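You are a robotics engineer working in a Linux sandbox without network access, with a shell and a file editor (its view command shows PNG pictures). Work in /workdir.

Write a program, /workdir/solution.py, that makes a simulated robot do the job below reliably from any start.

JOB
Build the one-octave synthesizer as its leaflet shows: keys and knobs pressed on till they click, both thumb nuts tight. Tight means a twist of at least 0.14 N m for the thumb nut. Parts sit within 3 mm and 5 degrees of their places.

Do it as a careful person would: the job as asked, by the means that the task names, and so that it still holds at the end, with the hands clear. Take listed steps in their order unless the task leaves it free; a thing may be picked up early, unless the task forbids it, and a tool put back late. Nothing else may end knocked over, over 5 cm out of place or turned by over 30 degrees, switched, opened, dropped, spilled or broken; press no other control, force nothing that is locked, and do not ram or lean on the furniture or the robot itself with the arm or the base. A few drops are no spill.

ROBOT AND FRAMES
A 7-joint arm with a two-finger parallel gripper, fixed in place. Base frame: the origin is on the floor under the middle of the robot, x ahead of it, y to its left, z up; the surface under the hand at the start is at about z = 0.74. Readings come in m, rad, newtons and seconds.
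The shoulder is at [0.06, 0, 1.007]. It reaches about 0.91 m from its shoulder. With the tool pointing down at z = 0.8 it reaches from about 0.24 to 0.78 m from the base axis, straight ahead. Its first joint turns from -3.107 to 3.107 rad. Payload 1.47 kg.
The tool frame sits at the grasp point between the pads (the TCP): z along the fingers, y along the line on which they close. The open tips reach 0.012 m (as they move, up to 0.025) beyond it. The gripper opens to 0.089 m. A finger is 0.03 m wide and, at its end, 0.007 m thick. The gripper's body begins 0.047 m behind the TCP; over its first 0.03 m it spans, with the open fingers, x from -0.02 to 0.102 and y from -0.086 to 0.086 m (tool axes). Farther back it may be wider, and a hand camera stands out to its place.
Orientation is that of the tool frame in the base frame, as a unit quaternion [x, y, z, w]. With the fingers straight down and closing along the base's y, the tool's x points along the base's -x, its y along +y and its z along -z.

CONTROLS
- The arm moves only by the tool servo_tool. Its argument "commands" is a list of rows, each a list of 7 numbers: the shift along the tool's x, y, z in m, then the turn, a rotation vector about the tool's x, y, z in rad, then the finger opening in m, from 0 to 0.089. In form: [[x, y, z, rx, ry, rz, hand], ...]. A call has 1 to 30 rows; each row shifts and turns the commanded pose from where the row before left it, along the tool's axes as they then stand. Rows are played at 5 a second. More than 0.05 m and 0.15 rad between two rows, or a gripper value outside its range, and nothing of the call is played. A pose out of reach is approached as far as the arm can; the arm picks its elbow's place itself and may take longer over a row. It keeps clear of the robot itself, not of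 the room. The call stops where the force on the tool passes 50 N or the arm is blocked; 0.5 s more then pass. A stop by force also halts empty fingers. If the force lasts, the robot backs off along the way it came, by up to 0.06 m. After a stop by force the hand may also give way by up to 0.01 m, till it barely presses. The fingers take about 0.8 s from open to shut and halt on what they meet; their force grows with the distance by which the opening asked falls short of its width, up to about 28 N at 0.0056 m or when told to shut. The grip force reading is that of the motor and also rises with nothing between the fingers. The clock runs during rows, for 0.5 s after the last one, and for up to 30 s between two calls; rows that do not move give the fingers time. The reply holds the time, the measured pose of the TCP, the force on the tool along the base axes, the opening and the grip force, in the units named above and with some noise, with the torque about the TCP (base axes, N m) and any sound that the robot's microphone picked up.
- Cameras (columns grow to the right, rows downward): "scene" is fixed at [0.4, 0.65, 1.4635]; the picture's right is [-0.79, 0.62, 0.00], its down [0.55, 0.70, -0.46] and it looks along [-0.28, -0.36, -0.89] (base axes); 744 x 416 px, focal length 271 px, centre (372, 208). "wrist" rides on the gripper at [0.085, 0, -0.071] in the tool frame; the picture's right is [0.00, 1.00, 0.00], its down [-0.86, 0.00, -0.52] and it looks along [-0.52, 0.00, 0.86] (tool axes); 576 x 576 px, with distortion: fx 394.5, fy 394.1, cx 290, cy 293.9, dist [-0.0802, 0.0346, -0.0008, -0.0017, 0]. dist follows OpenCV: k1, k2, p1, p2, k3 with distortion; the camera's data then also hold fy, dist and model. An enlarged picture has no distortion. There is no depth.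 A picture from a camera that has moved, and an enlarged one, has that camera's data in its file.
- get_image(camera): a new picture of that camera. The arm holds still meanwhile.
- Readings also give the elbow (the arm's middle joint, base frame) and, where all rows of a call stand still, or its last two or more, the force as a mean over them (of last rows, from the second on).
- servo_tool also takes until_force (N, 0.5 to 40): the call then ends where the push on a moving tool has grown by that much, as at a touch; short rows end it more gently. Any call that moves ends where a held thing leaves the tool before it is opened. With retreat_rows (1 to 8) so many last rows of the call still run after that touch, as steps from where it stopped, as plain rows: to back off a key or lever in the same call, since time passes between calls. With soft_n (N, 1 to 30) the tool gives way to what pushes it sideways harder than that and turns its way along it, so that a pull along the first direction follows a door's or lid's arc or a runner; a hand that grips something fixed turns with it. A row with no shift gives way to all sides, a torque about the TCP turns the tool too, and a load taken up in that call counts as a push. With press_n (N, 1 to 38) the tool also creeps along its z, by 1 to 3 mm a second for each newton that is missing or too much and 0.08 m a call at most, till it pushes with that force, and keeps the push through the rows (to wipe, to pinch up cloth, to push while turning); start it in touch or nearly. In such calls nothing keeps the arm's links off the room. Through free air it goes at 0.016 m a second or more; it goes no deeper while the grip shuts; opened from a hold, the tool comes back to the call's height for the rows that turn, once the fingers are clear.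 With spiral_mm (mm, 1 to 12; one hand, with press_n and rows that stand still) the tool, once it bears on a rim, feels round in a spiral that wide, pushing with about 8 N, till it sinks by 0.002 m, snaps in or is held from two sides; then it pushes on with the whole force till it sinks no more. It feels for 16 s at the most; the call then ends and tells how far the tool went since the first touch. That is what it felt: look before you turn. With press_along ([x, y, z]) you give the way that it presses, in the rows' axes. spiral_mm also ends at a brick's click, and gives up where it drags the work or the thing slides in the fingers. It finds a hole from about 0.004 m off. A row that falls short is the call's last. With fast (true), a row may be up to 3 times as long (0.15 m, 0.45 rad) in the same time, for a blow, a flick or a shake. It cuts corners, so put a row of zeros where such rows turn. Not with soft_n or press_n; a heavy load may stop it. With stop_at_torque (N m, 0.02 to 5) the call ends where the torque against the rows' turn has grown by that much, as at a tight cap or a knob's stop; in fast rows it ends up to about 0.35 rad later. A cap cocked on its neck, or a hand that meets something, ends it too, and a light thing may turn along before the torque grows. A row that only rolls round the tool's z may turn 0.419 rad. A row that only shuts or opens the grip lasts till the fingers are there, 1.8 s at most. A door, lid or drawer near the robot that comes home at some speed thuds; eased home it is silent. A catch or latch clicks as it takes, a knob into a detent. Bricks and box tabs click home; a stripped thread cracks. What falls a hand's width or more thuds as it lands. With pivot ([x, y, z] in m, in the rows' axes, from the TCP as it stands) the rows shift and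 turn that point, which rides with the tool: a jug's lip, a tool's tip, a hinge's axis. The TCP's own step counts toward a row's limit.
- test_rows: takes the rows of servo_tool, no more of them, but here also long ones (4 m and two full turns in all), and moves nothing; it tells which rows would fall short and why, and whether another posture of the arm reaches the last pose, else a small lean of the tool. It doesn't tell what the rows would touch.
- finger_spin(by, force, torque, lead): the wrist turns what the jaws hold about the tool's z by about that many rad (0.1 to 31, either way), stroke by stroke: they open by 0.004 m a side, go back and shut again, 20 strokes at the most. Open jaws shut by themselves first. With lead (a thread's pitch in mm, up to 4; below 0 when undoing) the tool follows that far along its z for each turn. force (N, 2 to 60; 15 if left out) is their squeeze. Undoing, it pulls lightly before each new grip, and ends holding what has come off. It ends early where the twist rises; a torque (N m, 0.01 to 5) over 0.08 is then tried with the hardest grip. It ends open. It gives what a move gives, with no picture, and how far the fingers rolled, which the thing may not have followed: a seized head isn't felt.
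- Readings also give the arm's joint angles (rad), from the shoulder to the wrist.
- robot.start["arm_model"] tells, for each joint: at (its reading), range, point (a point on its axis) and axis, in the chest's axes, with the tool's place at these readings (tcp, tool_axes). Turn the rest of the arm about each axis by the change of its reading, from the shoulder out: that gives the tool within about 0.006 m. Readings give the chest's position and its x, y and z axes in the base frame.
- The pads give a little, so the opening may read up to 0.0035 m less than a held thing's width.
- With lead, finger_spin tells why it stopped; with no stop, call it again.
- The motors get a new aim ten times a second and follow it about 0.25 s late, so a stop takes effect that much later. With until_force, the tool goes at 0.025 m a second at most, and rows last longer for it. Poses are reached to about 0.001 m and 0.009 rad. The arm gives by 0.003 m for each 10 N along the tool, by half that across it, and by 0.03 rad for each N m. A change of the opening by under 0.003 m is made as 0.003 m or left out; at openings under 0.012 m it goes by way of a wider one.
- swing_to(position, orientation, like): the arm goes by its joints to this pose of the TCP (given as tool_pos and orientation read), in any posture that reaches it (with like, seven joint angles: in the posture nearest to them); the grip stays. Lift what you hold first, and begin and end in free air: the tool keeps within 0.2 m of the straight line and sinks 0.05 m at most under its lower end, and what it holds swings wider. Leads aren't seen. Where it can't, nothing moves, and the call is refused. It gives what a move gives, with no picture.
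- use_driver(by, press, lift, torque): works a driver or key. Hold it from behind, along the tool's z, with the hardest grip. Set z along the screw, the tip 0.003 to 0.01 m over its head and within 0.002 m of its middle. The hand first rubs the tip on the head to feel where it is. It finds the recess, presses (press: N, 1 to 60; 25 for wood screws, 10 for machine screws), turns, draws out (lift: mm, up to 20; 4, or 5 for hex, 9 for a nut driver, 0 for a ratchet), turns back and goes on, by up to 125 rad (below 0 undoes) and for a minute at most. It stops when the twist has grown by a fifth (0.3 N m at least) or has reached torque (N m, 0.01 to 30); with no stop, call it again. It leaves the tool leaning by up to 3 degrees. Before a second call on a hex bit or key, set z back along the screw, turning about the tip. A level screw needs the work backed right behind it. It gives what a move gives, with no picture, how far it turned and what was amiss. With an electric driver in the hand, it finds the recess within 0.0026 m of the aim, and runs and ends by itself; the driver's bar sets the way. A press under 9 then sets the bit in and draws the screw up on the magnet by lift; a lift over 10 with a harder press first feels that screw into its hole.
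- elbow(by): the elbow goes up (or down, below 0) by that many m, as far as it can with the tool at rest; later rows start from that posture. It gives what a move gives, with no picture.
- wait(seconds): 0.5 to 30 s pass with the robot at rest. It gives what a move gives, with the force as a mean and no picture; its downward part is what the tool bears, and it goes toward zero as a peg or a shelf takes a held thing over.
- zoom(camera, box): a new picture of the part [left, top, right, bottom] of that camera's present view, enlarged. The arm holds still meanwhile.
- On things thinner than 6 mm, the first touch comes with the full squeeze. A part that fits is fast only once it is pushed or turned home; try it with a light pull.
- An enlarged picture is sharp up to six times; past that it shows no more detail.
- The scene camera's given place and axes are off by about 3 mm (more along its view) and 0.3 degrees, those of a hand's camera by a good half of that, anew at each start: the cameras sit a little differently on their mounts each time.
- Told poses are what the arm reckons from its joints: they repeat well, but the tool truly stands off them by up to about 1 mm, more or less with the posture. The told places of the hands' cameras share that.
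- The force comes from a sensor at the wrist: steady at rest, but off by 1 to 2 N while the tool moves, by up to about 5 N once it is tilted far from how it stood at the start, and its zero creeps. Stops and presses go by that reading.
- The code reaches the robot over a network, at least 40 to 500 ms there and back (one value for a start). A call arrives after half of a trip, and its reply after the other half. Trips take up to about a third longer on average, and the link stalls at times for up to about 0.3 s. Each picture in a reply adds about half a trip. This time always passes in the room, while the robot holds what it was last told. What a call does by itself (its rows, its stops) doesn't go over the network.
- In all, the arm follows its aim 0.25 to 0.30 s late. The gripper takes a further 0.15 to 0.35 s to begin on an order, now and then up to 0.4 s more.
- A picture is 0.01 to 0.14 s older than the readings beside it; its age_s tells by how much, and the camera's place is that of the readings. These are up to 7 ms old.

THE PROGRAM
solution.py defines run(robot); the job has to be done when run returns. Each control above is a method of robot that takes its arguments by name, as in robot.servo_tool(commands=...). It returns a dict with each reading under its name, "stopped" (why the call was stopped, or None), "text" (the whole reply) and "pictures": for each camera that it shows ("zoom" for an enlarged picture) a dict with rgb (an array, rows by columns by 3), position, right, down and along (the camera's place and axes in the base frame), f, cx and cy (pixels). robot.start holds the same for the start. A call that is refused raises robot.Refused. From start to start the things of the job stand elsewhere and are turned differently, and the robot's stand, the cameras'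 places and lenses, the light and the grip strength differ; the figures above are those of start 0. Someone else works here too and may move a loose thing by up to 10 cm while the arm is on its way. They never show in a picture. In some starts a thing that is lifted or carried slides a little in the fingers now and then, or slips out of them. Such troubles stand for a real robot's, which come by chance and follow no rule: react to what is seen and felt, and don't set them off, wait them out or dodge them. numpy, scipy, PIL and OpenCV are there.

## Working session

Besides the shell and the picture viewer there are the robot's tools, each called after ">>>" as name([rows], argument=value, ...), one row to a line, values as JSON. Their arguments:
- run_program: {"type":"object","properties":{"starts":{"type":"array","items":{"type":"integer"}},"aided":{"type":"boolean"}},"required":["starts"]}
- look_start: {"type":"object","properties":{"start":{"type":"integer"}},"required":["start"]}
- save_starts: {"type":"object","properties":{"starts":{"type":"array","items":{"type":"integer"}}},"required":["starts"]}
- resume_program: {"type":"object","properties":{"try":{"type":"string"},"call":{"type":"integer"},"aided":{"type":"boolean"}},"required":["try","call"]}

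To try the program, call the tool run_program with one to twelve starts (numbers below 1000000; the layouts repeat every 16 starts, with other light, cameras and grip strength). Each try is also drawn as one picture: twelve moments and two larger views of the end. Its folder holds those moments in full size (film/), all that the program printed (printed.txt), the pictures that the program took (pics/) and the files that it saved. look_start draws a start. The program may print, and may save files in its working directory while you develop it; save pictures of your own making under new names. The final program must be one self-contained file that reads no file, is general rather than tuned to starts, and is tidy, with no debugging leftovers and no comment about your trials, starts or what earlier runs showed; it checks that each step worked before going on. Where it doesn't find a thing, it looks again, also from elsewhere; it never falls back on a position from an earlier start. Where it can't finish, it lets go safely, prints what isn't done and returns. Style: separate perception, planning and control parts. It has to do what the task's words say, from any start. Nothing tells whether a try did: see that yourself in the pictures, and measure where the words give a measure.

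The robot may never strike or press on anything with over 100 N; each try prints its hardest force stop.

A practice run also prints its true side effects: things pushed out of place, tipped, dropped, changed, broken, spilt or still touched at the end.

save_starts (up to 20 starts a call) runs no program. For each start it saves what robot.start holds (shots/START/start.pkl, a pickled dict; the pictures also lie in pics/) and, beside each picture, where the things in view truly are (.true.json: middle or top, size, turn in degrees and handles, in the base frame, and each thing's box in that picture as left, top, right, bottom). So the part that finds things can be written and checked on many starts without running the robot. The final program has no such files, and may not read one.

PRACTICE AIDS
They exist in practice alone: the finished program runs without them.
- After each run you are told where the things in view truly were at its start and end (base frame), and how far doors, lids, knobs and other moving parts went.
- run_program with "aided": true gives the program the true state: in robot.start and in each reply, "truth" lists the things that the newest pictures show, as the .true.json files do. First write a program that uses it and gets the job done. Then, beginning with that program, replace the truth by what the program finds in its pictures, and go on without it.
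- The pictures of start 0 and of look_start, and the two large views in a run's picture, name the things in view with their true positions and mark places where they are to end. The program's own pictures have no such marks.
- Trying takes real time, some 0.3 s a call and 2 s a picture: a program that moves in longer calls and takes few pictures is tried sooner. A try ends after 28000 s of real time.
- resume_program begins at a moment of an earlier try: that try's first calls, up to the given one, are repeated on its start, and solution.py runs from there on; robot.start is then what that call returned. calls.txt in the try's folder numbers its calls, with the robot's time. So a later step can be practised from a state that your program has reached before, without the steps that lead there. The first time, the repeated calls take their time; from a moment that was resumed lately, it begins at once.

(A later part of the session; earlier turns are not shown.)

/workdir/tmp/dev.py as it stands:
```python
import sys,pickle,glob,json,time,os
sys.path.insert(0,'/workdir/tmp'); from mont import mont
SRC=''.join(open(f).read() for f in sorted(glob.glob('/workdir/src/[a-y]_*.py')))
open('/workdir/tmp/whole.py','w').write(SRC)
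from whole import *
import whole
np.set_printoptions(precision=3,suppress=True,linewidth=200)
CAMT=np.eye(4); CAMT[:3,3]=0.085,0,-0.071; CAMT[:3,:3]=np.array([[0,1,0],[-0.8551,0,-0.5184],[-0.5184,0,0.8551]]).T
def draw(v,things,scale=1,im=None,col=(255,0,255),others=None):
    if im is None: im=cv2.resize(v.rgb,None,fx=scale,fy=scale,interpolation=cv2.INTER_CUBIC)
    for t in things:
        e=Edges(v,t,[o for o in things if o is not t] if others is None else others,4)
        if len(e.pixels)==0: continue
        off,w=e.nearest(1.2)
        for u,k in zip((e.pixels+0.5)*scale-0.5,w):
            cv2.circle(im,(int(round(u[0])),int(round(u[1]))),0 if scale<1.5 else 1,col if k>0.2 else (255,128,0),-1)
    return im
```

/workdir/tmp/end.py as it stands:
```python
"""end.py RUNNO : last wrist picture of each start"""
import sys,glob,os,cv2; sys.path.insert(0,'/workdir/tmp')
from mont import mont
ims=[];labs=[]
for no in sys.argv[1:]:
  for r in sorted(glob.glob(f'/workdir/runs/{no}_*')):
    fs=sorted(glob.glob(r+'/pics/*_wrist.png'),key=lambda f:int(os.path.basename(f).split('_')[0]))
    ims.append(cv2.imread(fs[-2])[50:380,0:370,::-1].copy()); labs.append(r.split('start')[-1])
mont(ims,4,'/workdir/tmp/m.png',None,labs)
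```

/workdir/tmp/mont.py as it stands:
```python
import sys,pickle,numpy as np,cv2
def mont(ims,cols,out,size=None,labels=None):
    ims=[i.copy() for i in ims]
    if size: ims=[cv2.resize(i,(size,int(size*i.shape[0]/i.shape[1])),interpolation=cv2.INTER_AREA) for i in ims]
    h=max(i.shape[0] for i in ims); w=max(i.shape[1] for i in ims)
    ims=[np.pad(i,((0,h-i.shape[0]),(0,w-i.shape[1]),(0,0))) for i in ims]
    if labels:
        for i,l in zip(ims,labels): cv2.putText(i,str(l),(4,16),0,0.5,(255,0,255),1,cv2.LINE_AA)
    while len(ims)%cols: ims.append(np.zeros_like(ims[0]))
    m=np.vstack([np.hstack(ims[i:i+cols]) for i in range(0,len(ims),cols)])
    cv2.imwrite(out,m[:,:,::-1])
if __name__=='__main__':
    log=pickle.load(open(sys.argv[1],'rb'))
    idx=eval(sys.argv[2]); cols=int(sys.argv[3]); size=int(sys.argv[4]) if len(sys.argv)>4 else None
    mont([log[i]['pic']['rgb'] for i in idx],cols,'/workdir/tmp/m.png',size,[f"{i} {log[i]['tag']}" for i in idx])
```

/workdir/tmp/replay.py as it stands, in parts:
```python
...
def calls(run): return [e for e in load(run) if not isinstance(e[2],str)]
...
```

>>> run_program(starts=[2060,2061,2062,2063,2064,2065,2066,2067,2068,2069,2070,2071])

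```text
start 2060: the program ran to its end; ended at 2219 s after 1122 calls; force stops 0; side effects: none; picture: runs/058_start2060/film.png
truly, at the start (base frame, m): knob panel middle [0.489, -0.28, 0.746], turned -99.0 degrees; black piano key middle [0.3, -0.135, 0.754], turned -89.0 degrees; black piano key middle [0.313, -0.054, 0.746], turned 136.0 degrees; black piano key middle [0.364, -0.352, 0.746], turned -96.0 degrees; black piano key middle [0.688, -0.303, 0.746], turned -78.0 degrees; black piano key middle [0.312, -0.455, 0.746], turned -168.0 degrees; white cf piano key middle [0.376, 0.335, 0.749], turned -177.0 degrees; white dga piano key middle [0.306, 0.108, 0.749], turned 20.0 degrees; white eb piano key middle [0.356, 0.227, 0.749], turned -111.0 degrees; white cf piano key middle [0.499, 0.317, 0.749], turned -55.0 degrees; white dga piano key middle [0.47, 0.413, 0.749], turned -118.0 degrees; white dga piano key middle [0.497, 0.192, 0.749], turned -79.0 degrees; white eb piano key middle [0.683, 0.351, 0.749], turned 0.0 degrees; white end piano key middle [0.273, 0.344, 0.749], turned 2.0 degrees; thumb nut middle [0.355, -0.27, 0.747], turned 164.0 degrees; thumb nut middle [0.59, -0.14, 0.747], turned -14.0 degrees
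truly, at the end (base frame, m): knob panel middle [0.512, 0.01, 0.781], turned -90.0 degrees; black piano key middle [0.467, 0.08, 0.77], turned -90.0 degrees; black piano key middle [0.466, -0.014, 0.77], turned -90.0 degrees; black piano key middle [0.466, 0.057, 0.77], turned -90.0 degrees; black piano key middle [0.466, -0.037, 0.77], turned -90.0 degrees; black piano key middle [0.466, 0.01, 0.77], turned -91.0 degrees; white cf piano key middle [0.445, 0.092, 0.765], turned -90.0 degrees; white dga piano key middle [0.445, 0.069, 0.765], turned -90.0 degrees; white eb piano key middle [0.445, 0.045, 0.765], turned -91.0 degrees; white cf piano key middle [0.445, 0.022, 0.765], turned -90.0 degrees; white dga piano key middle [0.444, -0.025, 0.765], turned -90.0 degrees; white dga piano key middle [0.445, -0.002, 0.765], turned -90.0 degrees; white eb piano key middle [0.444, -0.049, 0.765], turned -90.0 degrees; white end piano key middle [0.444, -0.072, 0.765], turned -90.0 degrees; thumb nut middle [0.517, -0.097, 0.794], turned 159.0 degrees; thumb nut middle [0.517, 0.116, 0.794], turned -13.0 degrees
black key 5: the fingers didn't get the black key
white key 1 (C): the CF key slipped out of the fingers
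white key 3 (E): the EB key slipped out of the fingers
The synthesizer is built.

start 2061: the program ran to its end; ended at 1775 s after 1028 calls; force stops 0; side effects: none; picture: runs/058_start2061/film.png
truly, at the start (base frame, m): knob panel middle [0.772, 0.148, 0.746], turned -145.0 degrees; black piano key middle [0.552, 0.259, 0.746], turned -35.0 degrees; black piano key middle [0.375, 0.207, 0.746], turned -61.0 degrees; black piano key middle [0.655, 0.328, 0.746], turned 55.0 degrees; black piano key middle [0.257, 0.32, 0.746], turned -60.0 degrees; black piano key middle [0.63, 0.225, 0.746], turned 173.0 degrees; white cf piano key middle [0.045, 0.496, 0.749], turned 47.0 degrees; white dga piano key middle [0.127, 0.537, 0.749], turned -45.0 degrees; white eb piano key middle [0.103, 0.659, 0.749], turned 143.0 degrees; white cf piano key middle [0.107, 0.575, 0.749], turned -44.0 degrees; white dga piano key middle [0.2, 0.676, 0.749], turned -38.0 degrees; white dga piano key middle [0.343, 0.585, 0.749], turned 132.0 degrees; white eb piano key middle [0.268, 0.676, 0.749], turned -46.0 degrees; white end piano key middle [0.212, 0.546, 0.749], turned -39.0 degrees; thumb nut middle [0.182, 0.409, 0.747], turned 23.0 degrees; thumb nut middle [0.539, 0.326, 0.747], turned 111.0 degrees
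truly, at the end (base frame, m): knob panel middle [0.425, 0.439, 0.781], turned -46.0 degrees; black piano key middle [0.394, 0.407, 0.77], turned -46.0 degrees; black piano key middle [0.361, 0.441, 0.77], turned -46.0 degrees; black piano key middle [0.427, 0.374, 0.77], turned -45.0 degrees; black piano key middle [0.344, 0.457, 0.77], turned -46.0 degrees; black piano key middle [0.41, 0.391, 0.77], turned -45.0 degrees; white cf piano key middle [0.37, 0.4, 0.765], turned -45.0 degrees; white dga piano key middle [0.387, 0.384, 0.765], turned -46.0 degrees; white eb piano key middle [0.42, 0.35, 0.765], turned -45.0 degrees; white cf piano key middle [0.32, 0.45, 0.765], turned -45.0 degrees; white dga piano key middle [0.403, 0.367, 0.765], turned -45.0 degrees; white dga piano key middle [0.337, 0.434, 0.765], turned -45.0 degrees; white eb piano key middle [0.353, 0.417, 0.765], turned -46.0 degrees; white end piano key middle [0.436, 0.333, 0.765], turned -45.0 degrees; thumb nut middle [0.505, 0.367, 0.794], turned -26.0 degrees; thumb nut middle [0.355, 0.519, 0.794], turned 153.0 degrees
blue knob: the blue knob slipped out of the fingers
The synthesizer is built.

start 2062: the program ran to its end; ended at 1751 s after 1073 calls; force stops 0; side effects: none; picture: runs/058_start2062/film.png
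truly, at the start (base frame, m): knob panel middle [0.46, -0.365, 0.746], turned -90.0 degrees; black piano key middle [0.302, -0.245, 0.746], turned 152.0 degrees; black piano key middle [0.376, -0.377, 0.746], turned -127.0 degrees; black piano key middle [0.301, -0.434, 0.746], turned 6.0 degrees; black piano key middle [0.59, -0.396, 0.746], turned -104.0 degrees; black piano key middle [0.452, -0.525, 0.746], turned -52.0 degrees; white cf piano key middle [0.523, 0.104, 0.749], turned 13.0 degrees; white dga piano key middle [0.429, 0.126, 0.749], turned -29.0 degrees; white eb piano key middle [0.32, -0.081, 0.749], turned 24.0 degrees; white cf piano key middle [0.335, 0.247, 0.749], turned -90.0 degrees; white dga piano key middle [0.435, 0.314, 0.749], turned -111.0 degrees; white dga piano key middle [0.6, 0.031, 0.749], turned 3.0 degrees; white eb piano key middle [0.502, 0.222, 0.749], turned -103.0 degrees; white end piano key middle [0.314, 0.159, 0.749], turned 151.0 degrees; thumb nut middle [0.532, -0.281, 0.747], turned -65.0 degrees; thumb nut middle [0.604, -0.093, 0.747], turned -131.0 degrees
truly, at the end (base frame, m): knob panel middle [0.51, -0.09, 0.781], turned -90.0 degrees; black piano key middle [0.465, -0.114, 0.77], turned -90.0 degrees; black piano key middle [0.465, -0.02, 0.77], turned -90.0 degrees; black piano key middle [0.465, -0.09, 0.77], turned -90.0 degrees; black piano key middle [0.465, -0.043, 0.77], turned -90.0 degrees; black piano key middle [0.465, -0.137, 0.77], turned -90.0 degrees; white cf piano key middle [0.444, -0.008, 0.765], turned -90.0 degrees; white dga piano key middle [0.444, -0.102, 0.765], turned -90.0 degrees; white eb piano key middle [0.444, -0.055, 0.765], turned -90.0 degrees; white cf piano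 key middle [0.444, -0.078, 0.765], turned -90.0 degrees; white dga piano key middle [0.444, -0.125, 0.765], turned -90.0 degrees; white dga piano key middle [0.444, -0.031, 0.765], turned -90.0 degrees; white eb piano key middle [0.444, -0.149, 0.765], turned -90.0 degrees; white end piano key middle [0.444, -0.172, 0.765], turned -90.0 degrees; thumb nut middle [0.516, -0.197, 0.794], turned -72.0 degrees; thumb nut middle [0.516, 0.016, 0.794], turned -165.0 degrees
black key 5: there is no free way
white key 1 (C): the fingers didn't get the CF key
The synthesizer is built.

start 2063: the program ran to its end; ended at 2472 s after 1223 calls; force stops 0; side effects: none; picture: runs/058_start2063/film.png
truly, at the start (base frame, m): knob panel middle [0.583, 0.208, 0.746], turned -45.0 degrees; black piano key middle [0.586, 0.306, 0.746], turned 38.0 degrees; black piano key middle [0.532, 0.128, 0.746], turned 37.0 degrees; black piano key middle [0.472, 0.089, 0.746], turned 26.0 degrees; black piano key middle [0.785, 0.122, 0.746], turned -105.0 degrees; black piano key middle [0.597, 0.026, 0.746], turned 29.0 degrees; white cf piano key middle [0.041, 0.612, 0.749], turned 130.0 degrees; white dga piano key middle [0.148, 0.739, 0.749], turned 142.0 degrees; white eb piano key middle [0.195, 0.383, 0.749], turned 15.0 degrees; white cf piano key middle [0.079, 0.577, 0.749], turned -38.0 degrees; white dga piano key middle [0.291, 0.529, 0.749], turned 121.0 degrees; white dga piano key middle [0.371, 0.601, 0.749], turned -146.0 degrees; white eb piano key middle [0.249, 0.67, 0.749], turned -75.0 degrees; white end piano key middle [0.141, 0.506, 0.749], turned 6.0 degrees; thumb nut middle [0.428, 0.16, 0.747], turned -87.0 degrees; thumb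 nut middle [0.445, 0.224, 0.747], turned 94.0 degrees
truly, at the end (base frame, m): knob panel middle [0.425, 0.438, 0.781], turned -45.0 degrees; black piano key middle [0.427, 0.374, 0.77], turned -45.0 degrees; black piano key middle [0.343, 0.457, 0.77], turned -46.0 degrees; black piano key middle [0.36, 0.44, 0.77], turned -44.0 degrees; black piano key middle [0.41, 0.39, 0.77], turned -45.0 degrees; black piano key middle [0.393, 0.407, 0.77], turned -45.0 degrees; white cf piano key middle [0.37, 0.4, 0.765], turned -45.0 degrees; white dga piano key middle [0.403, 0.366, 0.765], turned -45.0 degrees; white eb piano key middle [0.353, 0.416, 0.765], turned -45.0 degrees; white cf piano key middle [0.32, 0.449, 0.765], turned -45.0 degrees; white dga piano key middle [0.386, 0.383, 0.765], turned -45.0 degrees; white dga piano key middle [0.336, 0.433, 0.765], turned -45.0 degrees; white eb piano key middle [0.42, 0.35, 0.765], turned -45.0 degrees; white end piano key middle [0.436, 0.333, 0.765], turned -45.0 degrees; thumb nut middle [0.505, 0.367, 0.794], turned -105.0 degrees; thumb nut middle [0.354, 0.518, 0.794], turned 78.0 degrees
white key 6 (A): something is in the way on the table
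white key 6 (A): something is in the way on the table
white key 6 (A): something is in the way on the table
white key 6 (A): something is in the way on the table
white key 6 (A): something is in the way on the table
white key 6 (A): something is in the way on the table
white key 6 (A): something is in the way on the table
white key 6 (A): the DGA key slipped out of the fingers
red knob: the red knob slipped out of the fingers
The synthesizer is built.

start 2064: the program ran to its end; ended at 1872 s after 1078 calls; force stops 0; side effects: none; picture: runs/058_start2064/film.png
truly, at the start (base frame, m): knob panel middle [0.607, 0.066, 0.746], turned -45.0 degrees; black piano key middle [0.47, 0.176, 0.746], turned 155.0 degrees; black piano key middle [0.521, 0.247, 0.746], turned -167.0 degrees; black piano key middle [0.554, 0.316, 0.746], turned -115.0 degrees; black piano key middle [0.768, 0.143, 0.746], turned 33.0 degrees; black piano key middle [0.348, 0.176, 0.746], turned -66.0 degrees; white cf piano key middle [0.062, 0.656, 0.749], turned -86.0 degrees; white dga piano key middle [0.071, 0.537, 0.749], turned 149.0 degrees; white eb piano key middle [0.188, 0.439, 0.749], turned -56.0 degrees; white cf piano key middle [-0.038, 0.544, 0.749], turned -50.0 degrees; white dga piano key middle [0.169, 0.725, 0.749], turned 49.0 degrees; white dga piano key middle [0.333, 0.592, 0.749], turned -160.0 degrees; white eb piano key middle [0.249, 0.668, 0.749], turned -51.0 degrees; white end piano key middle [0.111, 0.474, 0.749], turned -65.0 degrees; thumb nut middle [0.205, 0.294, 0.747], turned -45.0 degrees; thumb nut middle [0.182, 0.538, 0.747], turned -133.0 degrees
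truly, at the end (base frame, m): knob panel middle [0.39, 0.404, 0.781], turned -45.0 degrees; black piano key middle [0.375, 0.355, 0.77], turned -45.0 degrees; black piano key middle [0.325, 0.405, 0.77], turned -45.0 degrees; black piano key middle [0.358, 0.372, 0.77], turned -45.0 degrees; black piano key middle [0.392, 0.339, 0.77], turned -45.0 degrees; black piano key middle [0.309, 0.422, 0.77], turned -45.0 degrees; white cf piano key middle [0.285, 0.415, 0.765], turned -45.0 degrees; white dga piano key middle [0.351, 0.348, 0.765], turned -45.0 degrees; white eb piano key middle [0.318, 0.382, 0.765], turned -45.0 degrees; white cf piano key middle [0.335, 0.365, 0.765], turned -45.0 degrees; white dga piano key middle [0.368, 0.332, 0.765], turned -45.0 degrees; white dga piano key middle [0.302, 0.398, 0.765], turned -45.0 degrees; white eb piano key middle [0.384, 0.315, 0.765], turned -45.0 degrees; white end piano key middle [0.401, 0.298, 0.765], turned -45.0 degrees; thumb nut middle [0.319, 0.483, 0.794], turned -96.0 degrees; thumb nut middle [0.47, 0.332, 0.794], turned 151.0 degrees
The synthesizer is built.

start 2065: the program ran to its end; ended at 1979 s after 1206 calls; force stops 0; side effects: none; picture: runs/058_start2065/film.png
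truly, at the start (base frame, m): knob panel middle [0.735, -0.035, 0.746], turned 115.0 degrees; black piano key middle [0.636, -0.094, 0.746], turned 57.0 degrees; black piano key middle [0.563, -0.035, 0.746], turned -45.0 degrees; black piano key middle [0.604, 0.315, 0.746], turned 77.0 degrees; black piano key middle [0.372, 0.141, 0.746], turned -29.0 degrees; black piano key middle [0.508, 0.038, 0.746], turned 117.0 degrees; white cf piano key middle [0.48, 0.557, 0.749], turned -40.0 degrees; white dga piano key middle [0.202, 0.401, 0.749], turned -44.0 degrees; white eb piano key middle [0.257, 0.226, 0.749], turned -131.0 degrees; white cf piano key middle [0.118, 0.423, 0.749], turned 95.0 degrees; white dga piano key middle [0.323, 0.544, 0.749], turned -25.0 degrees; white dga piano key middle [0.308, 0.341, 0.749], turned -42.0 degrees; white eb piano key middle [0.19, 0.593, 0.749], turned -40.0 degrees; white end piano key middle [0.261, 0.391, 0.749], turned -52.0 degrees; thumb nut middle [0.668, 0.261, 0.747], turned -157.0 degrees; thumb nut middle [0.545, 0.379, 0.747], turned 178.0 degrees
truly, at the end (base frame, m): knob panel middle [0.496, 0.297, 0.781], turned -45.0 degrees; black piano key middle [0.48, 0.248, 0.77], turned -44.0 degrees; black piano key middle [0.464, 0.265, 0.77], turned -44.0 degrees; black piano key middle [0.497, 0.232, 0.77], turned -44.0 degrees; black piano key middle [0.414, 0.314, 0.77], turned -45.0 degrees; black piano key middle [0.43, 0.298, 0.77], turned -45.0 degrees; white cf piano key middle [0.39, 0.307, 0.765], turned -44.0 degrees; white dga piano key middle [0.457, 0.241, 0.765], turned -44.0 degrees; white eb piano key middle [0.423, 0.274, 0.765], turned -45.0 degrees; white cf piano key middle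 [0.44, 0.258, 0.765], turned -45.0 degrees; white dga piano key middle [0.473, 0.225, 0.765], turned -45.0 degrees; white dga piano key middle [0.407, 0.291, 0.765], turned -45.0 degrees; white eb piano key middle [0.49, 0.208, 0.765], turned -45.0 degrees; white end piano key middle [0.507, 0.192, 0.765], turned -45.0 degrees; thumb nut middle [0.575, 0.226, 0.794], turned -146.0 degrees; thumb nut middle [0.424, 0.376, 0.794], turned 159.0 degrees
black key 3: the black key slipped out of the fingers
white key 6 (A): the DGA key slipped out of the fingers
red knob: the red knob slipped out of the fingers
green knob: the green knob slipped out of the fingers
blue knob: the blue knob slipped out of the fingers
The synthesizer is built.

start 2066: the program ran to its end; ended at 2073 s after 1111 calls; force stops 0; side effects: none; picture: runs/058_start2066/film.png
truly, at the start (base frame, m): knob panel middle [0.654, 0.128, 0.746], turned -48.0 degrees; black piano key middle [0.838, -0.001, 0.746], turned -48.0 degrees; black piano key middle [0.435, 0.163, 0.746], turned -50.0 degrees; black piano key middle [0.87, 0.218, 0.746], turned 36.0 degrees; black piano key middle [0.608, 0.001, 0.746], turned 65.0 degrees; black piano key middle [0.512, 0.04, 0.746], turned 22.0 degrees; white cf piano key middle [0.397, 0.542, 0.749], turned -23.0 degrees; white dga piano key middle [0.256, 0.505, 0.749], turned -47.0 degrees; white eb piano key middle [0.265, 0.366, 0.749], turned -46.0 degrees; white cf piano key middle [0.08, 0.492, 0.749], turned -77.0 degrees; white dga piano key middle [0.271, 0.587, 0.749], turned -41.0 degrees; white dga piano key middle [0.561, 0.399, 0.749], turned -126.0 degrees; white eb piano key middle [0.254, 0.671, 0.749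], turned -45.0 degrees; white end piano key middle [0.257, 0.437, 0.749], turned -39.0 degrees; thumb nut middle [0.373, 0.25, 0.747], turned 139.0 degrees; thumb nut middle [0.276, 0.285, 0.747], turned -86.0 degrees
truly, at the end (base frame, m): knob panel middle [0.495, 0.368, 0.781], turned -45.0 degrees; black piano key middle [0.497, 0.303, 0.77], turned -45.0 degrees; black piano key middle [0.414, 0.386, 0.77], turned -45.0 degrees; black piano key middle [0.48, 0.319, 0.77], turned -44.0 degrees; black piano key middle [0.463, 0.336, 0.77], turned -45.0 degrees; black piano key middle [0.43, 0.369, 0.77], turned -45.0 degrees; white cf piano key middle [0.39, 0.379, 0.765], turned -45.0 degrees; white dga piano key middle [0.406, 0.362, 0.765], turned -45.0 degrees; white eb piano key middle [0.423, 0.346, 0.765], turned -45.0 degrees; white cf piano key middle [0.44, 0.329, 0.765], turned -45.0 degrees; white dga piano key middle [0.456, 0.312, 0.765], turned -45.0 degrees; white dga piano key middle [0.473, 0.296, 0.765], turned -45.0 degrees; white eb piano key middle [0.49, 0.279, 0.765], turned -45.0 degrees; white end piano key middle [0.506, 0.263, 0.765], turned -45.0 degrees; thumb nut middle [0.424, 0.447, 0.794], turned 120.0 degrees; thumb nut middle [0.575, 0.297, 0.794], turned -131.0 degrees
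black key 5: the fingers met something beside the black key
The synthesizer is built.

start 2067: the program ran to its end; ended at 1683 s after 1013 calls; force stops 0; side effects: none; picture: runs/058_start2067/film.png
truly, at the start (base frame, m): knob panel middle [0.58, 0.166, 0.746], turned -49.0 degrees; black piano key middle [0.262, 0.3, 0.746], turned 31.0 degrees; black piano key middle [0.569, 0.037, 0.746], turned 114.0 degrees; black piano key middle [0.809, 0.278, 0.746], turned -123.0 degrees; black piano key middle [0.703, 0.194, 0.746], turned -131.0 degrees; black piano key middle [0.708, 0.027, 0.746], turned -43.0 degrees; white cf piano key middle [0.336, 0.591, 0.749], turned -46.0 degrees; white dga piano key middle [0.135, 0.569, 0.749], turned -109.0 degrees; white eb piano key middle [0.221, 0.705, 0.749], turned -45.0 degrees; white cf piano key middle [0.055, 0.494, 0.749], turned -132.0 degrees; white dga piano key middle [0.292, 0.713, 0.749], turned -39.0 degrees; white dga piano key middle [0.373, 0.542, 0.749], turned -48.0 degrees; white eb piano key middle [0.301, 0.638, 0.749], turned -39.0 degrees; white end piano key middle [0.166, 0.427, 0.749], turned 153.0 degrees; thumb nut middle [0.407, 0.177, 0.747], turned -36.0 degrees; thumb nut middle [0.338, 0.223, 0.747], turned 161.0 degrees
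truly, at the end (base frame, m): knob panel middle [0.461, 0.404, 0.781], turned -45.0 degrees; black piano key middle [0.379, 0.422, 0.77], turned -45.0 degrees; black piano key middle [0.429, 0.372, 0.77], turned -45.0 degrees; black piano key middle [0.446, 0.355, 0.77], turned -45.0 degrees; black piano key middle [0.396, 0.405, 0.77], turned -45.0 degrees; black piano key middle [0.462, 0.339, 0.77], turned -45.0 degrees; white cf piano key middle [0.355, 0.415, 0.765], turned -45.0 degrees; white dga piano key middle [0.422, 0.348, 0.765], turned -45.0 degrees; white eb piano key middle [0.455, 0.315, 0.765], turned -45.0 degrees; white cf piano key middle [0.405, 0.365, 0.765], turned -45.0 degrees; white dga piano key middle [0.438, 0.332, 0.765], turned -45.0 degrees; white dga piano key middle [0.372, 0.398, 0.765], turned -45.0 degrees; white eb piano key middle [0.389, 0.382, 0.765], turned -45.0 degrees; white end piano key middle [0.472, 0.298, 0.765], turned -45.0 degrees; thumb nut middle [0.54, 0.332, 0.794], turned -50.0 degrees; thumb nut middle [0.39, 0.483, 0.794], turned 145.0 degrees
black key 2: the black key isn't where it was seen
The synthesizer is built.

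start 2068: the program ran to its end; ended at 1850 s after 1073 calls; force stops 0; side effects: none; picture: runs/058_start2068/film.png
truly, at the start (base frame, m): knob panel middle [0.471, -0.444, 0.746], turned -92.0 degrees; black piano key middle [0.38, -0.525, 0.746], turned -108.0 degrees; black piano key middle [0.346, -0.383, 0.746], turned -162.0 degrees; black piano key middle [0.348, -0.297, 0.746], turned 102.0 degrees; black piano key middle [0.399, -0.438, 0.746], turned 176.0 degrees; black piano key middle [0.562, -0.531, 0.746], turned -30.0 degrees; white cf piano key middle [0.264, 0.007, 0.749], turned -176.0 degrees; white dga piano key middle [0.384, 0.269, 0.749], turned 66.0 degrees; white eb piano key middle [0.36, 0.009, 0.749], turned -87.0 degrees; white cf piano key middle [0.401, 0.104, 0.749], turned -92.0 degrees; white dga piano key middle [0.564, 0.157, 0.749], turned 10.0 degrees; white dga piano key middle [0.55, 0.033, 0.749], turned -98.0 degrees; white eb piano key middle [0.516, 0.266, 0.749], turned -105.0 degrees; white end piano key middle [0.443, 0.18, 0.749], turned 119.0 degrees; thumb nut middle [0.34, -0.217, 0.747], turned 142.0 degrees; thumb nut middle [0.296, -0.384, 0.747], turned 132.0 degrees
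truly, at the end (base frame, m): knob panel middle [0.51, -0.14, 0.781], turned -90.0 degrees; black piano key middle [0.466, -0.14, 0.77], turned -90.0 degrees; black piano key middle [0.465, -0.069, 0.77], turned -90.0 degrees; black piano key middle [0.466, -0.163, 0.77], turned -90.0 degrees; black piano key middle [0.465, -0.093, 0.77], turned -90.0 degrees; black piano key middle [0.466, -0.187, 0.77], turned -90.0 degrees; white cf piano key middle [0.444, -0.128, 0.765], turned -90.0 degrees; white dga piano key middle [0.444, -0.175, 0.765], turned -90.0 degrees; white eb piano key middle [0.444, -0.105, 0.765], turned -90.0 degrees; white cf piano key middle [0.444, -0.058, 0.765], turned -90.0 degrees; white dga piano key middle [0.444, -0.152, 0.765], turned -90.0 degrees; white dga piano key middle [0.444, -0.081, 0.765], turned -90.0 degrees; white eb piano key middle [0.444, -0.199, 0.765], turned -90.0 degrees; white end piano key middle [0.444, -0.222, 0.765], turned -90.0 degrees; thumb nut middle [0.516, -0.033, 0.794], turned 140.0 degrees; thumb nut middle [0.517, -0.246, 0.794], turned 157.0 degrees
black key 1: the black key isn't where it was seen
The synthesizer is built.

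start 2069: the program ran to its end; ended at 1925 s after 1074 calls; force stops 0; side effects: none; picture: runs/058_start2069/film.png
truly, at the start (base frame, m): knob panel middle [0.639, 0.132, 0.746], turned -48.0 degrees; black piano key middle [0.746, 0.147, 0.746], turned 3.0 degrees; black piano key middle [0.629, 0.013, 0.746], turned -71.0 degrees; black piano key middle [0.698, -0.044, 0.746], turned -34.0 degrees; black piano key middle [0.669, 0.31, 0.746], turned 168.0 degrees; black piano key middle [0.768, 0.262, 0.746], turned -19.0 degrees; white cf piano key middle [0.208, 0.663, 0.749], turned -47.0 degrees; white dga piano key middle [0.183, 0.445, 0.749], turned -41.0 degrees; white eb piano key middle [0.325, 0.279, 0.749], turned 43.0 degrees; white cf piano key middle [0.092, 0.519, 0.749], turned -81.0 degrees; white dga piano key middle [0.358, 0.642, 0.749], turned 28.0 degrees; white dga piano key middle [0.399, 0.503, 0.749], turned -44.0 degrees; white eb piano key middle [0.32, 0.531, 0.749], turned -63.0 degrees; white end piano key middle [0.282, 0.377, 0.749], turned -46.0 degrees; thumb nut middle [0.573, 0.389, 0.747], turned 14.0 degrees; thumb nut middle [0.27, 0.43, 0.747], turned 82.0 degrees
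truly, at the end (base frame, m): knob panel middle [0.496, 0.367, 0.781], turned -46.0 degrees; black piano key middle [0.48, 0.319, 0.77], turned -46.0 degrees; black piano key middle [0.414, 0.386, 0.77], turned -46.0 degrees; black piano key middle [0.497, 0.302, 0.77], turned -46.0 degrees; black piano key middle [0.43, 0.369, 0.77], turned -45.0 degrees; black piano key middle [0.464, 0.335, 0.77], turned -45.0 degrees; white cf piano key middle [0.44, 0.328, 0.765], turned -45.0 degrees; white dga piano key middle [0.456, 0.312, 0.765], turned -46.0 degrees; white eb piano key middle [0.423, 0.345, 0.765], turned -45.0 degrees; white cf piano key middle [0.39, 0.379, 0.765], turned -45.0 degrees; white dga piano key middle [0.473, 0.295, 0.765], turned -46.0 degrees; white dga piano key middle [0.407, 0.362, 0.765], turned -45.0 degrees; white eb piano key middle [0.489, 0.278, 0.765], turned -45.0 degrees; white end piano key middle [0.506, 0.262, 0.765], turned -46.0 degrees; thumb nut middle [0.425, 0.447, 0.794], turned -1.0 degrees; thumb nut middle [0.574, 0.295, 0.794], turned 35.0 degrees
The synthesizer is built.

start 2070: the program ran to its end; ended at 1753 s after 1033 calls; force stops 0; side effects: none; picture: runs/058_start2070/film.png
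truly, at the start (base frame, m): knob panel middle [0.432, -0.351, 0.746], turned -99.0 degrees; black piano key middle [0.311, -0.136, 0.746], turned -43.0 degrees; black piano key middle [0.31, -0.317, 0.746], turned 58.0 degrees; black piano key middle [0.436, -0.573, 0.746], turned -50.0 degrees; black piano key middle [0.321, -0.423, 0.746], turned 30.0 degrees; black piano key middle [0.561, -0.412, 0.746], turned 152.0 degrees; white cf piano key middle [0.546, 0.129, 0.749], turned 95.0 degrees; white dga piano key middle [0.466, 0.281, 0.749], turned -98.0 degrees; white eb piano key middle [0.408, 0.145, 0.749], turned -161.0 degrees; white cf piano key middle [0.323, 0.242, 0.749], turned 178.0 degrees; white dga piano key middle [0.697, 0.269, 0.749], turned -166.0 degrees; white dga piano key middle [0.582, -0.016, 0.749], turned 0.0 degrees; white eb piano key middle [0.532, 0.185, 0.749], turned -86.0 degrees; white end piano key middle [0.3, 0.052, 0.749], turned -171.0 degrees; thumb nut middle [0.332, 0.152, 0.747], turned -27.0 degrees; thumb nut middle [0.61, -0.243, 0.747], turned -48.0 degrees
truly, at the end (base frame, m): knob panel middle [0.51, -0.09, 0.781], turned -90.0 degrees; black piano key middle [0.466, -0.019, 0.77], turned -90.0 degrees; black piano key middle [0.466, -0.043, 0.77], turned -90.0 degrees; black piano key middle [0.466, -0.137, 0.77], turned -90.0 degrees; black piano key middle [0.466, -0.113, 0.77], turned -90.0 degrees; black piano key middle [0.466, -0.09, 0.77], turned -90.0 degrees; white cf piano key middle [0.444, -0.078, 0.765], turned -90.0 degrees; white dga piano key middle [0.444, -0.102, 0.765], turned -90.0 degrees; white eb piano key middle [0.444, -0.055, 0.765], turned -90.0 degrees; white cf piano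 key middle [0.445, -0.008, 0.765], turned -90.0 degrees; white dga piano key middle [0.444, -0.125, 0.765], turned -90.0 degrees; white dga piano key middle [0.444, -0.031, 0.765], turned -90.0 degrees; white eb piano key middle [0.444, -0.149, 0.765], turned -90.0 degrees; white end piano key middle [0.444, -0.172, 0.765], turned -90.0 degrees; thumb nut middle [0.517, -0.197, 0.794], turned -86.0 degrees; thumb nut middle [0.517, 0.016, 0.794], turned -18.0 degrees
black key 5: there is no free way
The synthesizer is built.

start 2071: the program ran to its end; ended at 2054 s after 1085 calls; force stops 0; side effects: none; picture: runs/058_start2071/film.png
truly, at the start (base frame, m): knob panel middle [0.708, 0.168, 0.746], turned -52.0 degrees; black piano key middle [0.663, 0.057, 0.746], turned -144.0 degrees; black piano key middle [0.755, -0.036, 0.746], turned 139.0 degrees; black piano key middle [0.585, 0.173, 0.746], turned 58.0 degrees; black piano key middle [0.612, -0.011, 0.746], turned -117.0 degrees; black piano key middle [0.884, 0.124, 0.746], turned 71.0 degrees; white cf piano key middle [0.125, 0.565, 0.749], turned 125.0 degrees; white dga piano key middle [0.145, 0.447, 0.749], turned -144.0 degrees; white eb piano key middle [0.235, 0.692, 0.749], turned 117.0 degrees; white cf piano key middle [0.208, 0.539, 0.749], turned -48.0 degrees; white dga piano key middle [0.374, 0.727, 0.749], turned -32.0 degrees; white dga piano key middle [0.503, 0.556, 0.749], turned -143.0 degrees; white eb piano key middle [0.346, 0.562, 0.749], turned -86.0 degrees; white end piano key middle [0.248, 0.483, 0.749], turned -24.0 degrees; thumb nut middle [0.377, 0.302, 0.747], turned 177.0 degrees; thumb nut middle [0.606, 0.463, 0.747], turned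 -178.0 degrees
truly, at the end (base frame, m): knob panel middle [0.531, 0.403, 0.781], turned -45.0 degrees; black piano key middle [0.45, 0.422, 0.77], turned -45.0 degrees; black piano key middle [0.516, 0.355, 0.77], turned -46.0 degrees; black piano key middle [0.466, 0.405, 0.77], turned -45.0 degrees; black piano key middle [0.499, 0.372, 0.77], turned -45.0 degrees; black piano key middle [0.533, 0.339, 0.77], turned -45.0 degrees; white cf piano key middle [0.476, 0.365, 0.765], turned -45.0 degrees; white dga piano key middle [0.443, 0.398, 0.765], turned -45.0 degrees; white eb piano key middle [0.526, 0.315, 0.765], turned -45.0 degrees; white cf piano key middle [0.426, 0.415, 0.765], turned -45.0 degrees; white dga piano key middle [0.509, 0.332, 0.765], turned -45.0 degrees; white dga piano key middle [0.492, 0.348, 0.765], turned -45.0 degrees; white eb piano key middle [0.459, 0.381, 0.765], turned -45.0 degrees; white end piano key middle [0.542, 0.298, 0.765], turned -45.0 degrees; thumb nut middle [0.46, 0.483, 0.794], turned 158.0 degrees; thumb nut middle [0.611, 0.332, 0.794], turned 153.0 degrees
black key 1: the black key isn't where it was seen
The synthesizer is built.
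```

```bash
cd /workdir && python3 tmp/end.py 058; cmp solution.py bak/solution_057.py && echo same; head -5 runs/058_start2063/calls.txt
```

```text
same
1 1.7 s servo_tool
2 2.8 s servo_tool
3 6.2 s swing_to
4 7.6 s wait
5 8.0 s get_image
```

View /workdir/tmp/m.png

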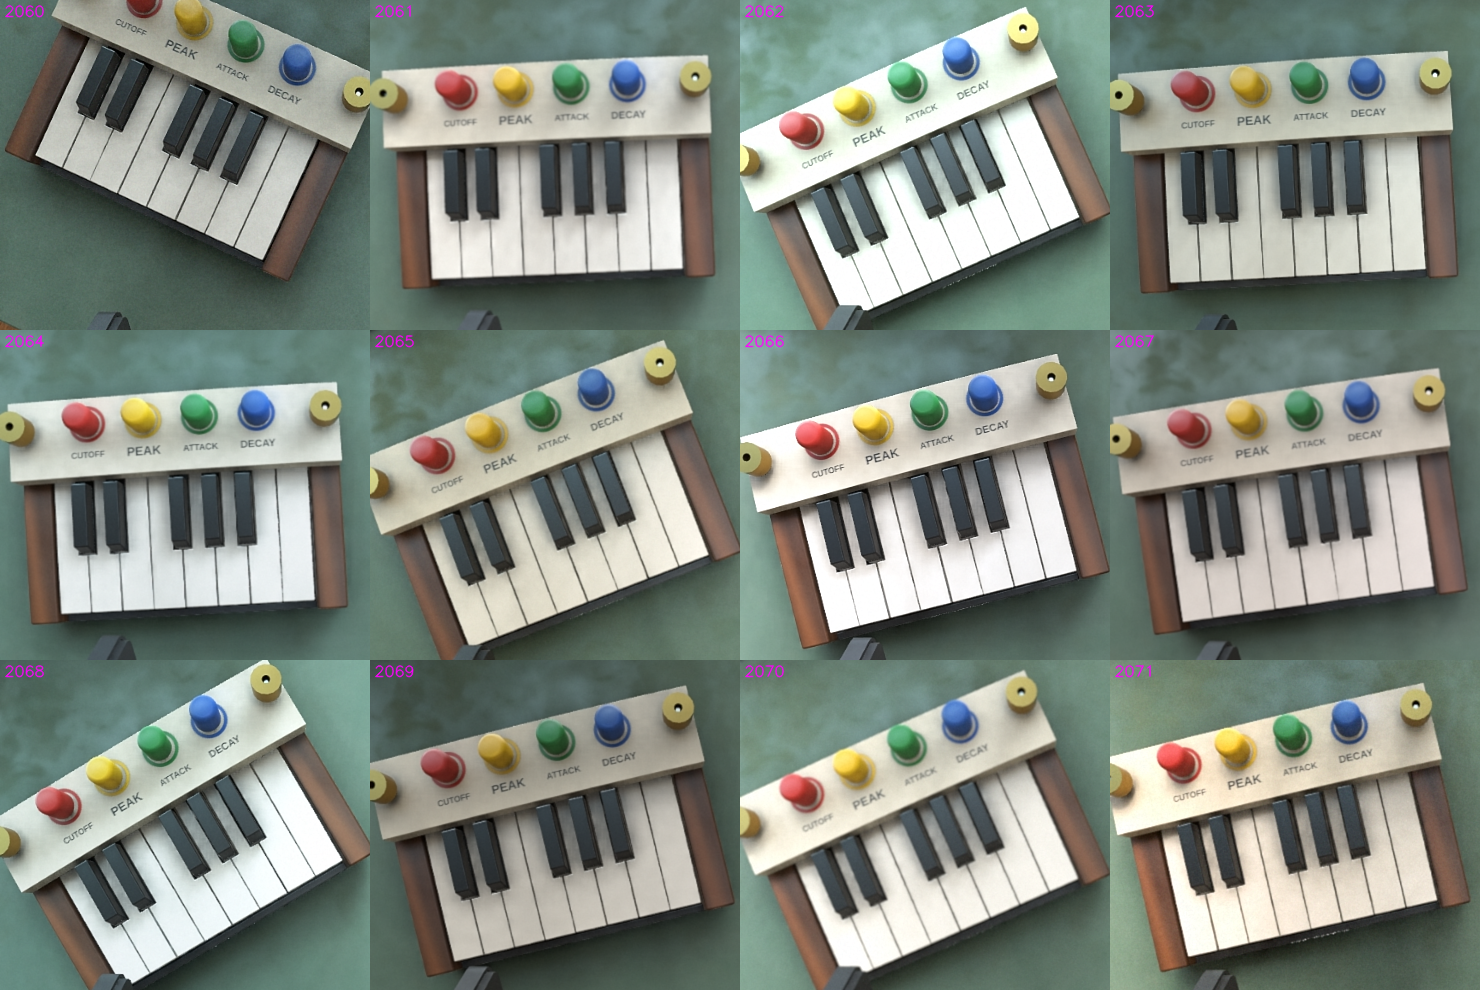

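```bash
cd /workdir && cat tmp/fv.py tmp/pp.py tmp/mont.py; python3 - <<'E'
import re
L=open('runs/058_start2063/calls.txt').read().splitlines()
n=0
out=[]
for l in L:
    p=l.split()
    out.append((int(p[0]),float(p[1]),p[3]))
# picture count with call number and time
pics=[(c,t) for c,t,k in out if k=='get_image']
print(len(pics))
# large time gaps
for a,b in zip(out,out[1:]):
    if b[1]-a[1]>14: print(a,b)
E
ls runs/058_start2063/pics | head; ls runs/058_start2063/pics | wc -l
```

```text
"""views of a final run"""
from dev import *
def fviews(run,lo=1,hi=10**9):
    fs=sorted(glob.glob(f'/workdir/runs/{run}/pics/*_wrist.png'),key=lambda f:int(os.path.basename(f).split('_')[0]))
    out=[]
    for f in fs:
        n=int(os.path.basename(f).split('_')[0])
        if lo<=n<=hi:
            p=json.load(open(f[:-3]+'json')); p['rgb']=cv2.imread(f)[:,:,::-1].copy()
            v=View(p,np.eye(4)); v.hand=hand(v.told@inverse(CAMT),0.089); v.n=n; out.append(v)
    return out
"""pp.py cols size crop run:a:b ... : montage of a final run's wrist pictures between two call numbers"""
import sys,glob,os,cv2,numpy as np
cols,size=int(sys.argv[1]),int(sys.argv[2]); crop=[int(v) for v in sys.argv[3].split(',')]
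ims=[]
for a in sys.argv[4:]:
    run,lo,hi=a.split(':')[:3]; st=int((a.split(':')+['1'])[3])
    fs=sorted(glob.glob(f'/workdir/runs/{run}/pics/*_wrist.png'),key=lambda f:int(os.path.basename(f).split('_')[0]))
    fs=[f for f in fs if int(lo)<=int(os.path.basename(f).split('_')[0])<=int(hi)][::st]
    for f in fs:
        im=cv2.imread(f)[crop[1]:crop[3],crop[0]:crop[2]]; im=cv2.resize(im,(size,int(size*im.shape[0]/im.shape[1])),interpolation=cv2.INTER_AREA)
        cv2.putText(im,run[-4:]+' '+os.path.basename(f).split('_')[0],(4,16),0,0.5,(0,255,255),1); ims.append(im)
while len(ims)%cols: ims.append(ims[0]*0)
cv2.imwrite('/workdir/tmp/m.png',np.vstack([np.hstack(ims[i:i+cols]) for i in range(0,len(ims),cols)]))
import sys,pickle,numpy as np,cv2
def mont(ims,cols,out,size=None,labels=None):
    ims=[i.copy() for i in ims]
    if size: ims=[cv2.resize(i,(size,int(size*i.shape[0]/i.shape[1])),interpolation=cv2.INTER_AREA) for i in ims]
    h=max(i.shape[0] for i in ims); w=max(i.shape[1] for i in ims)
    ims=[np.pad(i,((0,h-i.shape[0]),(0,w-i.shape[1]),(0,0))) for i in ims]
    if labels:
        for i,l in zip(ims,labels): cv2.putText(i,str(l),(4,16),0,0.5,(255,0,255),1,cv2.LINE_AA)
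    while len(ims)%cols: ims.append(np.zeros_like(ims[0]))
    m=np.vstack([np.hstack(ims[i:i+cols]) for i in range(0,len(ims),cols)])
    cv2.imwrite(out,m[:,:,::-1])
if __name__=='__main__':
    log=pickle.load(open(sys.argv[1],'rb'))
    idx=eval(sys.argv[2]); cols=int(sys.argv[3]); size=int(sys.argv[4]) if len(sys.argv)>4 else None
    mont([log[i]['pic']['rgb'] for i in idx],cols,'/workdir/tmp/m.png',size,[f"{i} {log[i]['tag']}" for i in idx])
212
(20, 28.5, 'get_image') (21, 43.5, 'swing_to')
(68, 117.3, 'get_image') (69, 144.4, 'servo_tool')
(144, 279.4, 'swing_to') (145, 293.9, 'servo_tool')
(725, 1297.3, 'get_image') (726, 1312.8, 'servo_tool')
(934, 1655.9, 'servo_tool') (935, 1719.3, 'finger_spin')
(935, 1719.3, 'finger_spin') (936, 1780.3, 'finger_spin')
(936, 1780.3, 'finger_spin') (937, 1823.8, 'finger_spin')
(976, 1890.1, 'servo_tool') (977, 1953.7, 'finger_spin')
(977, 1953.7, 'finger_spin') (978, 2014.1, 'finger_spin')
(978, 2014.1, 'finger_spin') (979, 2047.6, 'finger_spin')
000_scene.json
000_scene.png
000_wrist.json
000_wrist.png
006_wrist.json
006_wrist.png
010_wrist.json
010_wrist.png
013_wrist.json
013_wrist.png
428
```

```bash
cd /workdir && python3 tmp/pp.py 8 190 0,0,576,576 058_start2063:640:850 && python3 -c "
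import cv2;print(cv2.imread('/workdir/tmp/m.png').shape)"
```

```text
(950, 1520, 3)
```

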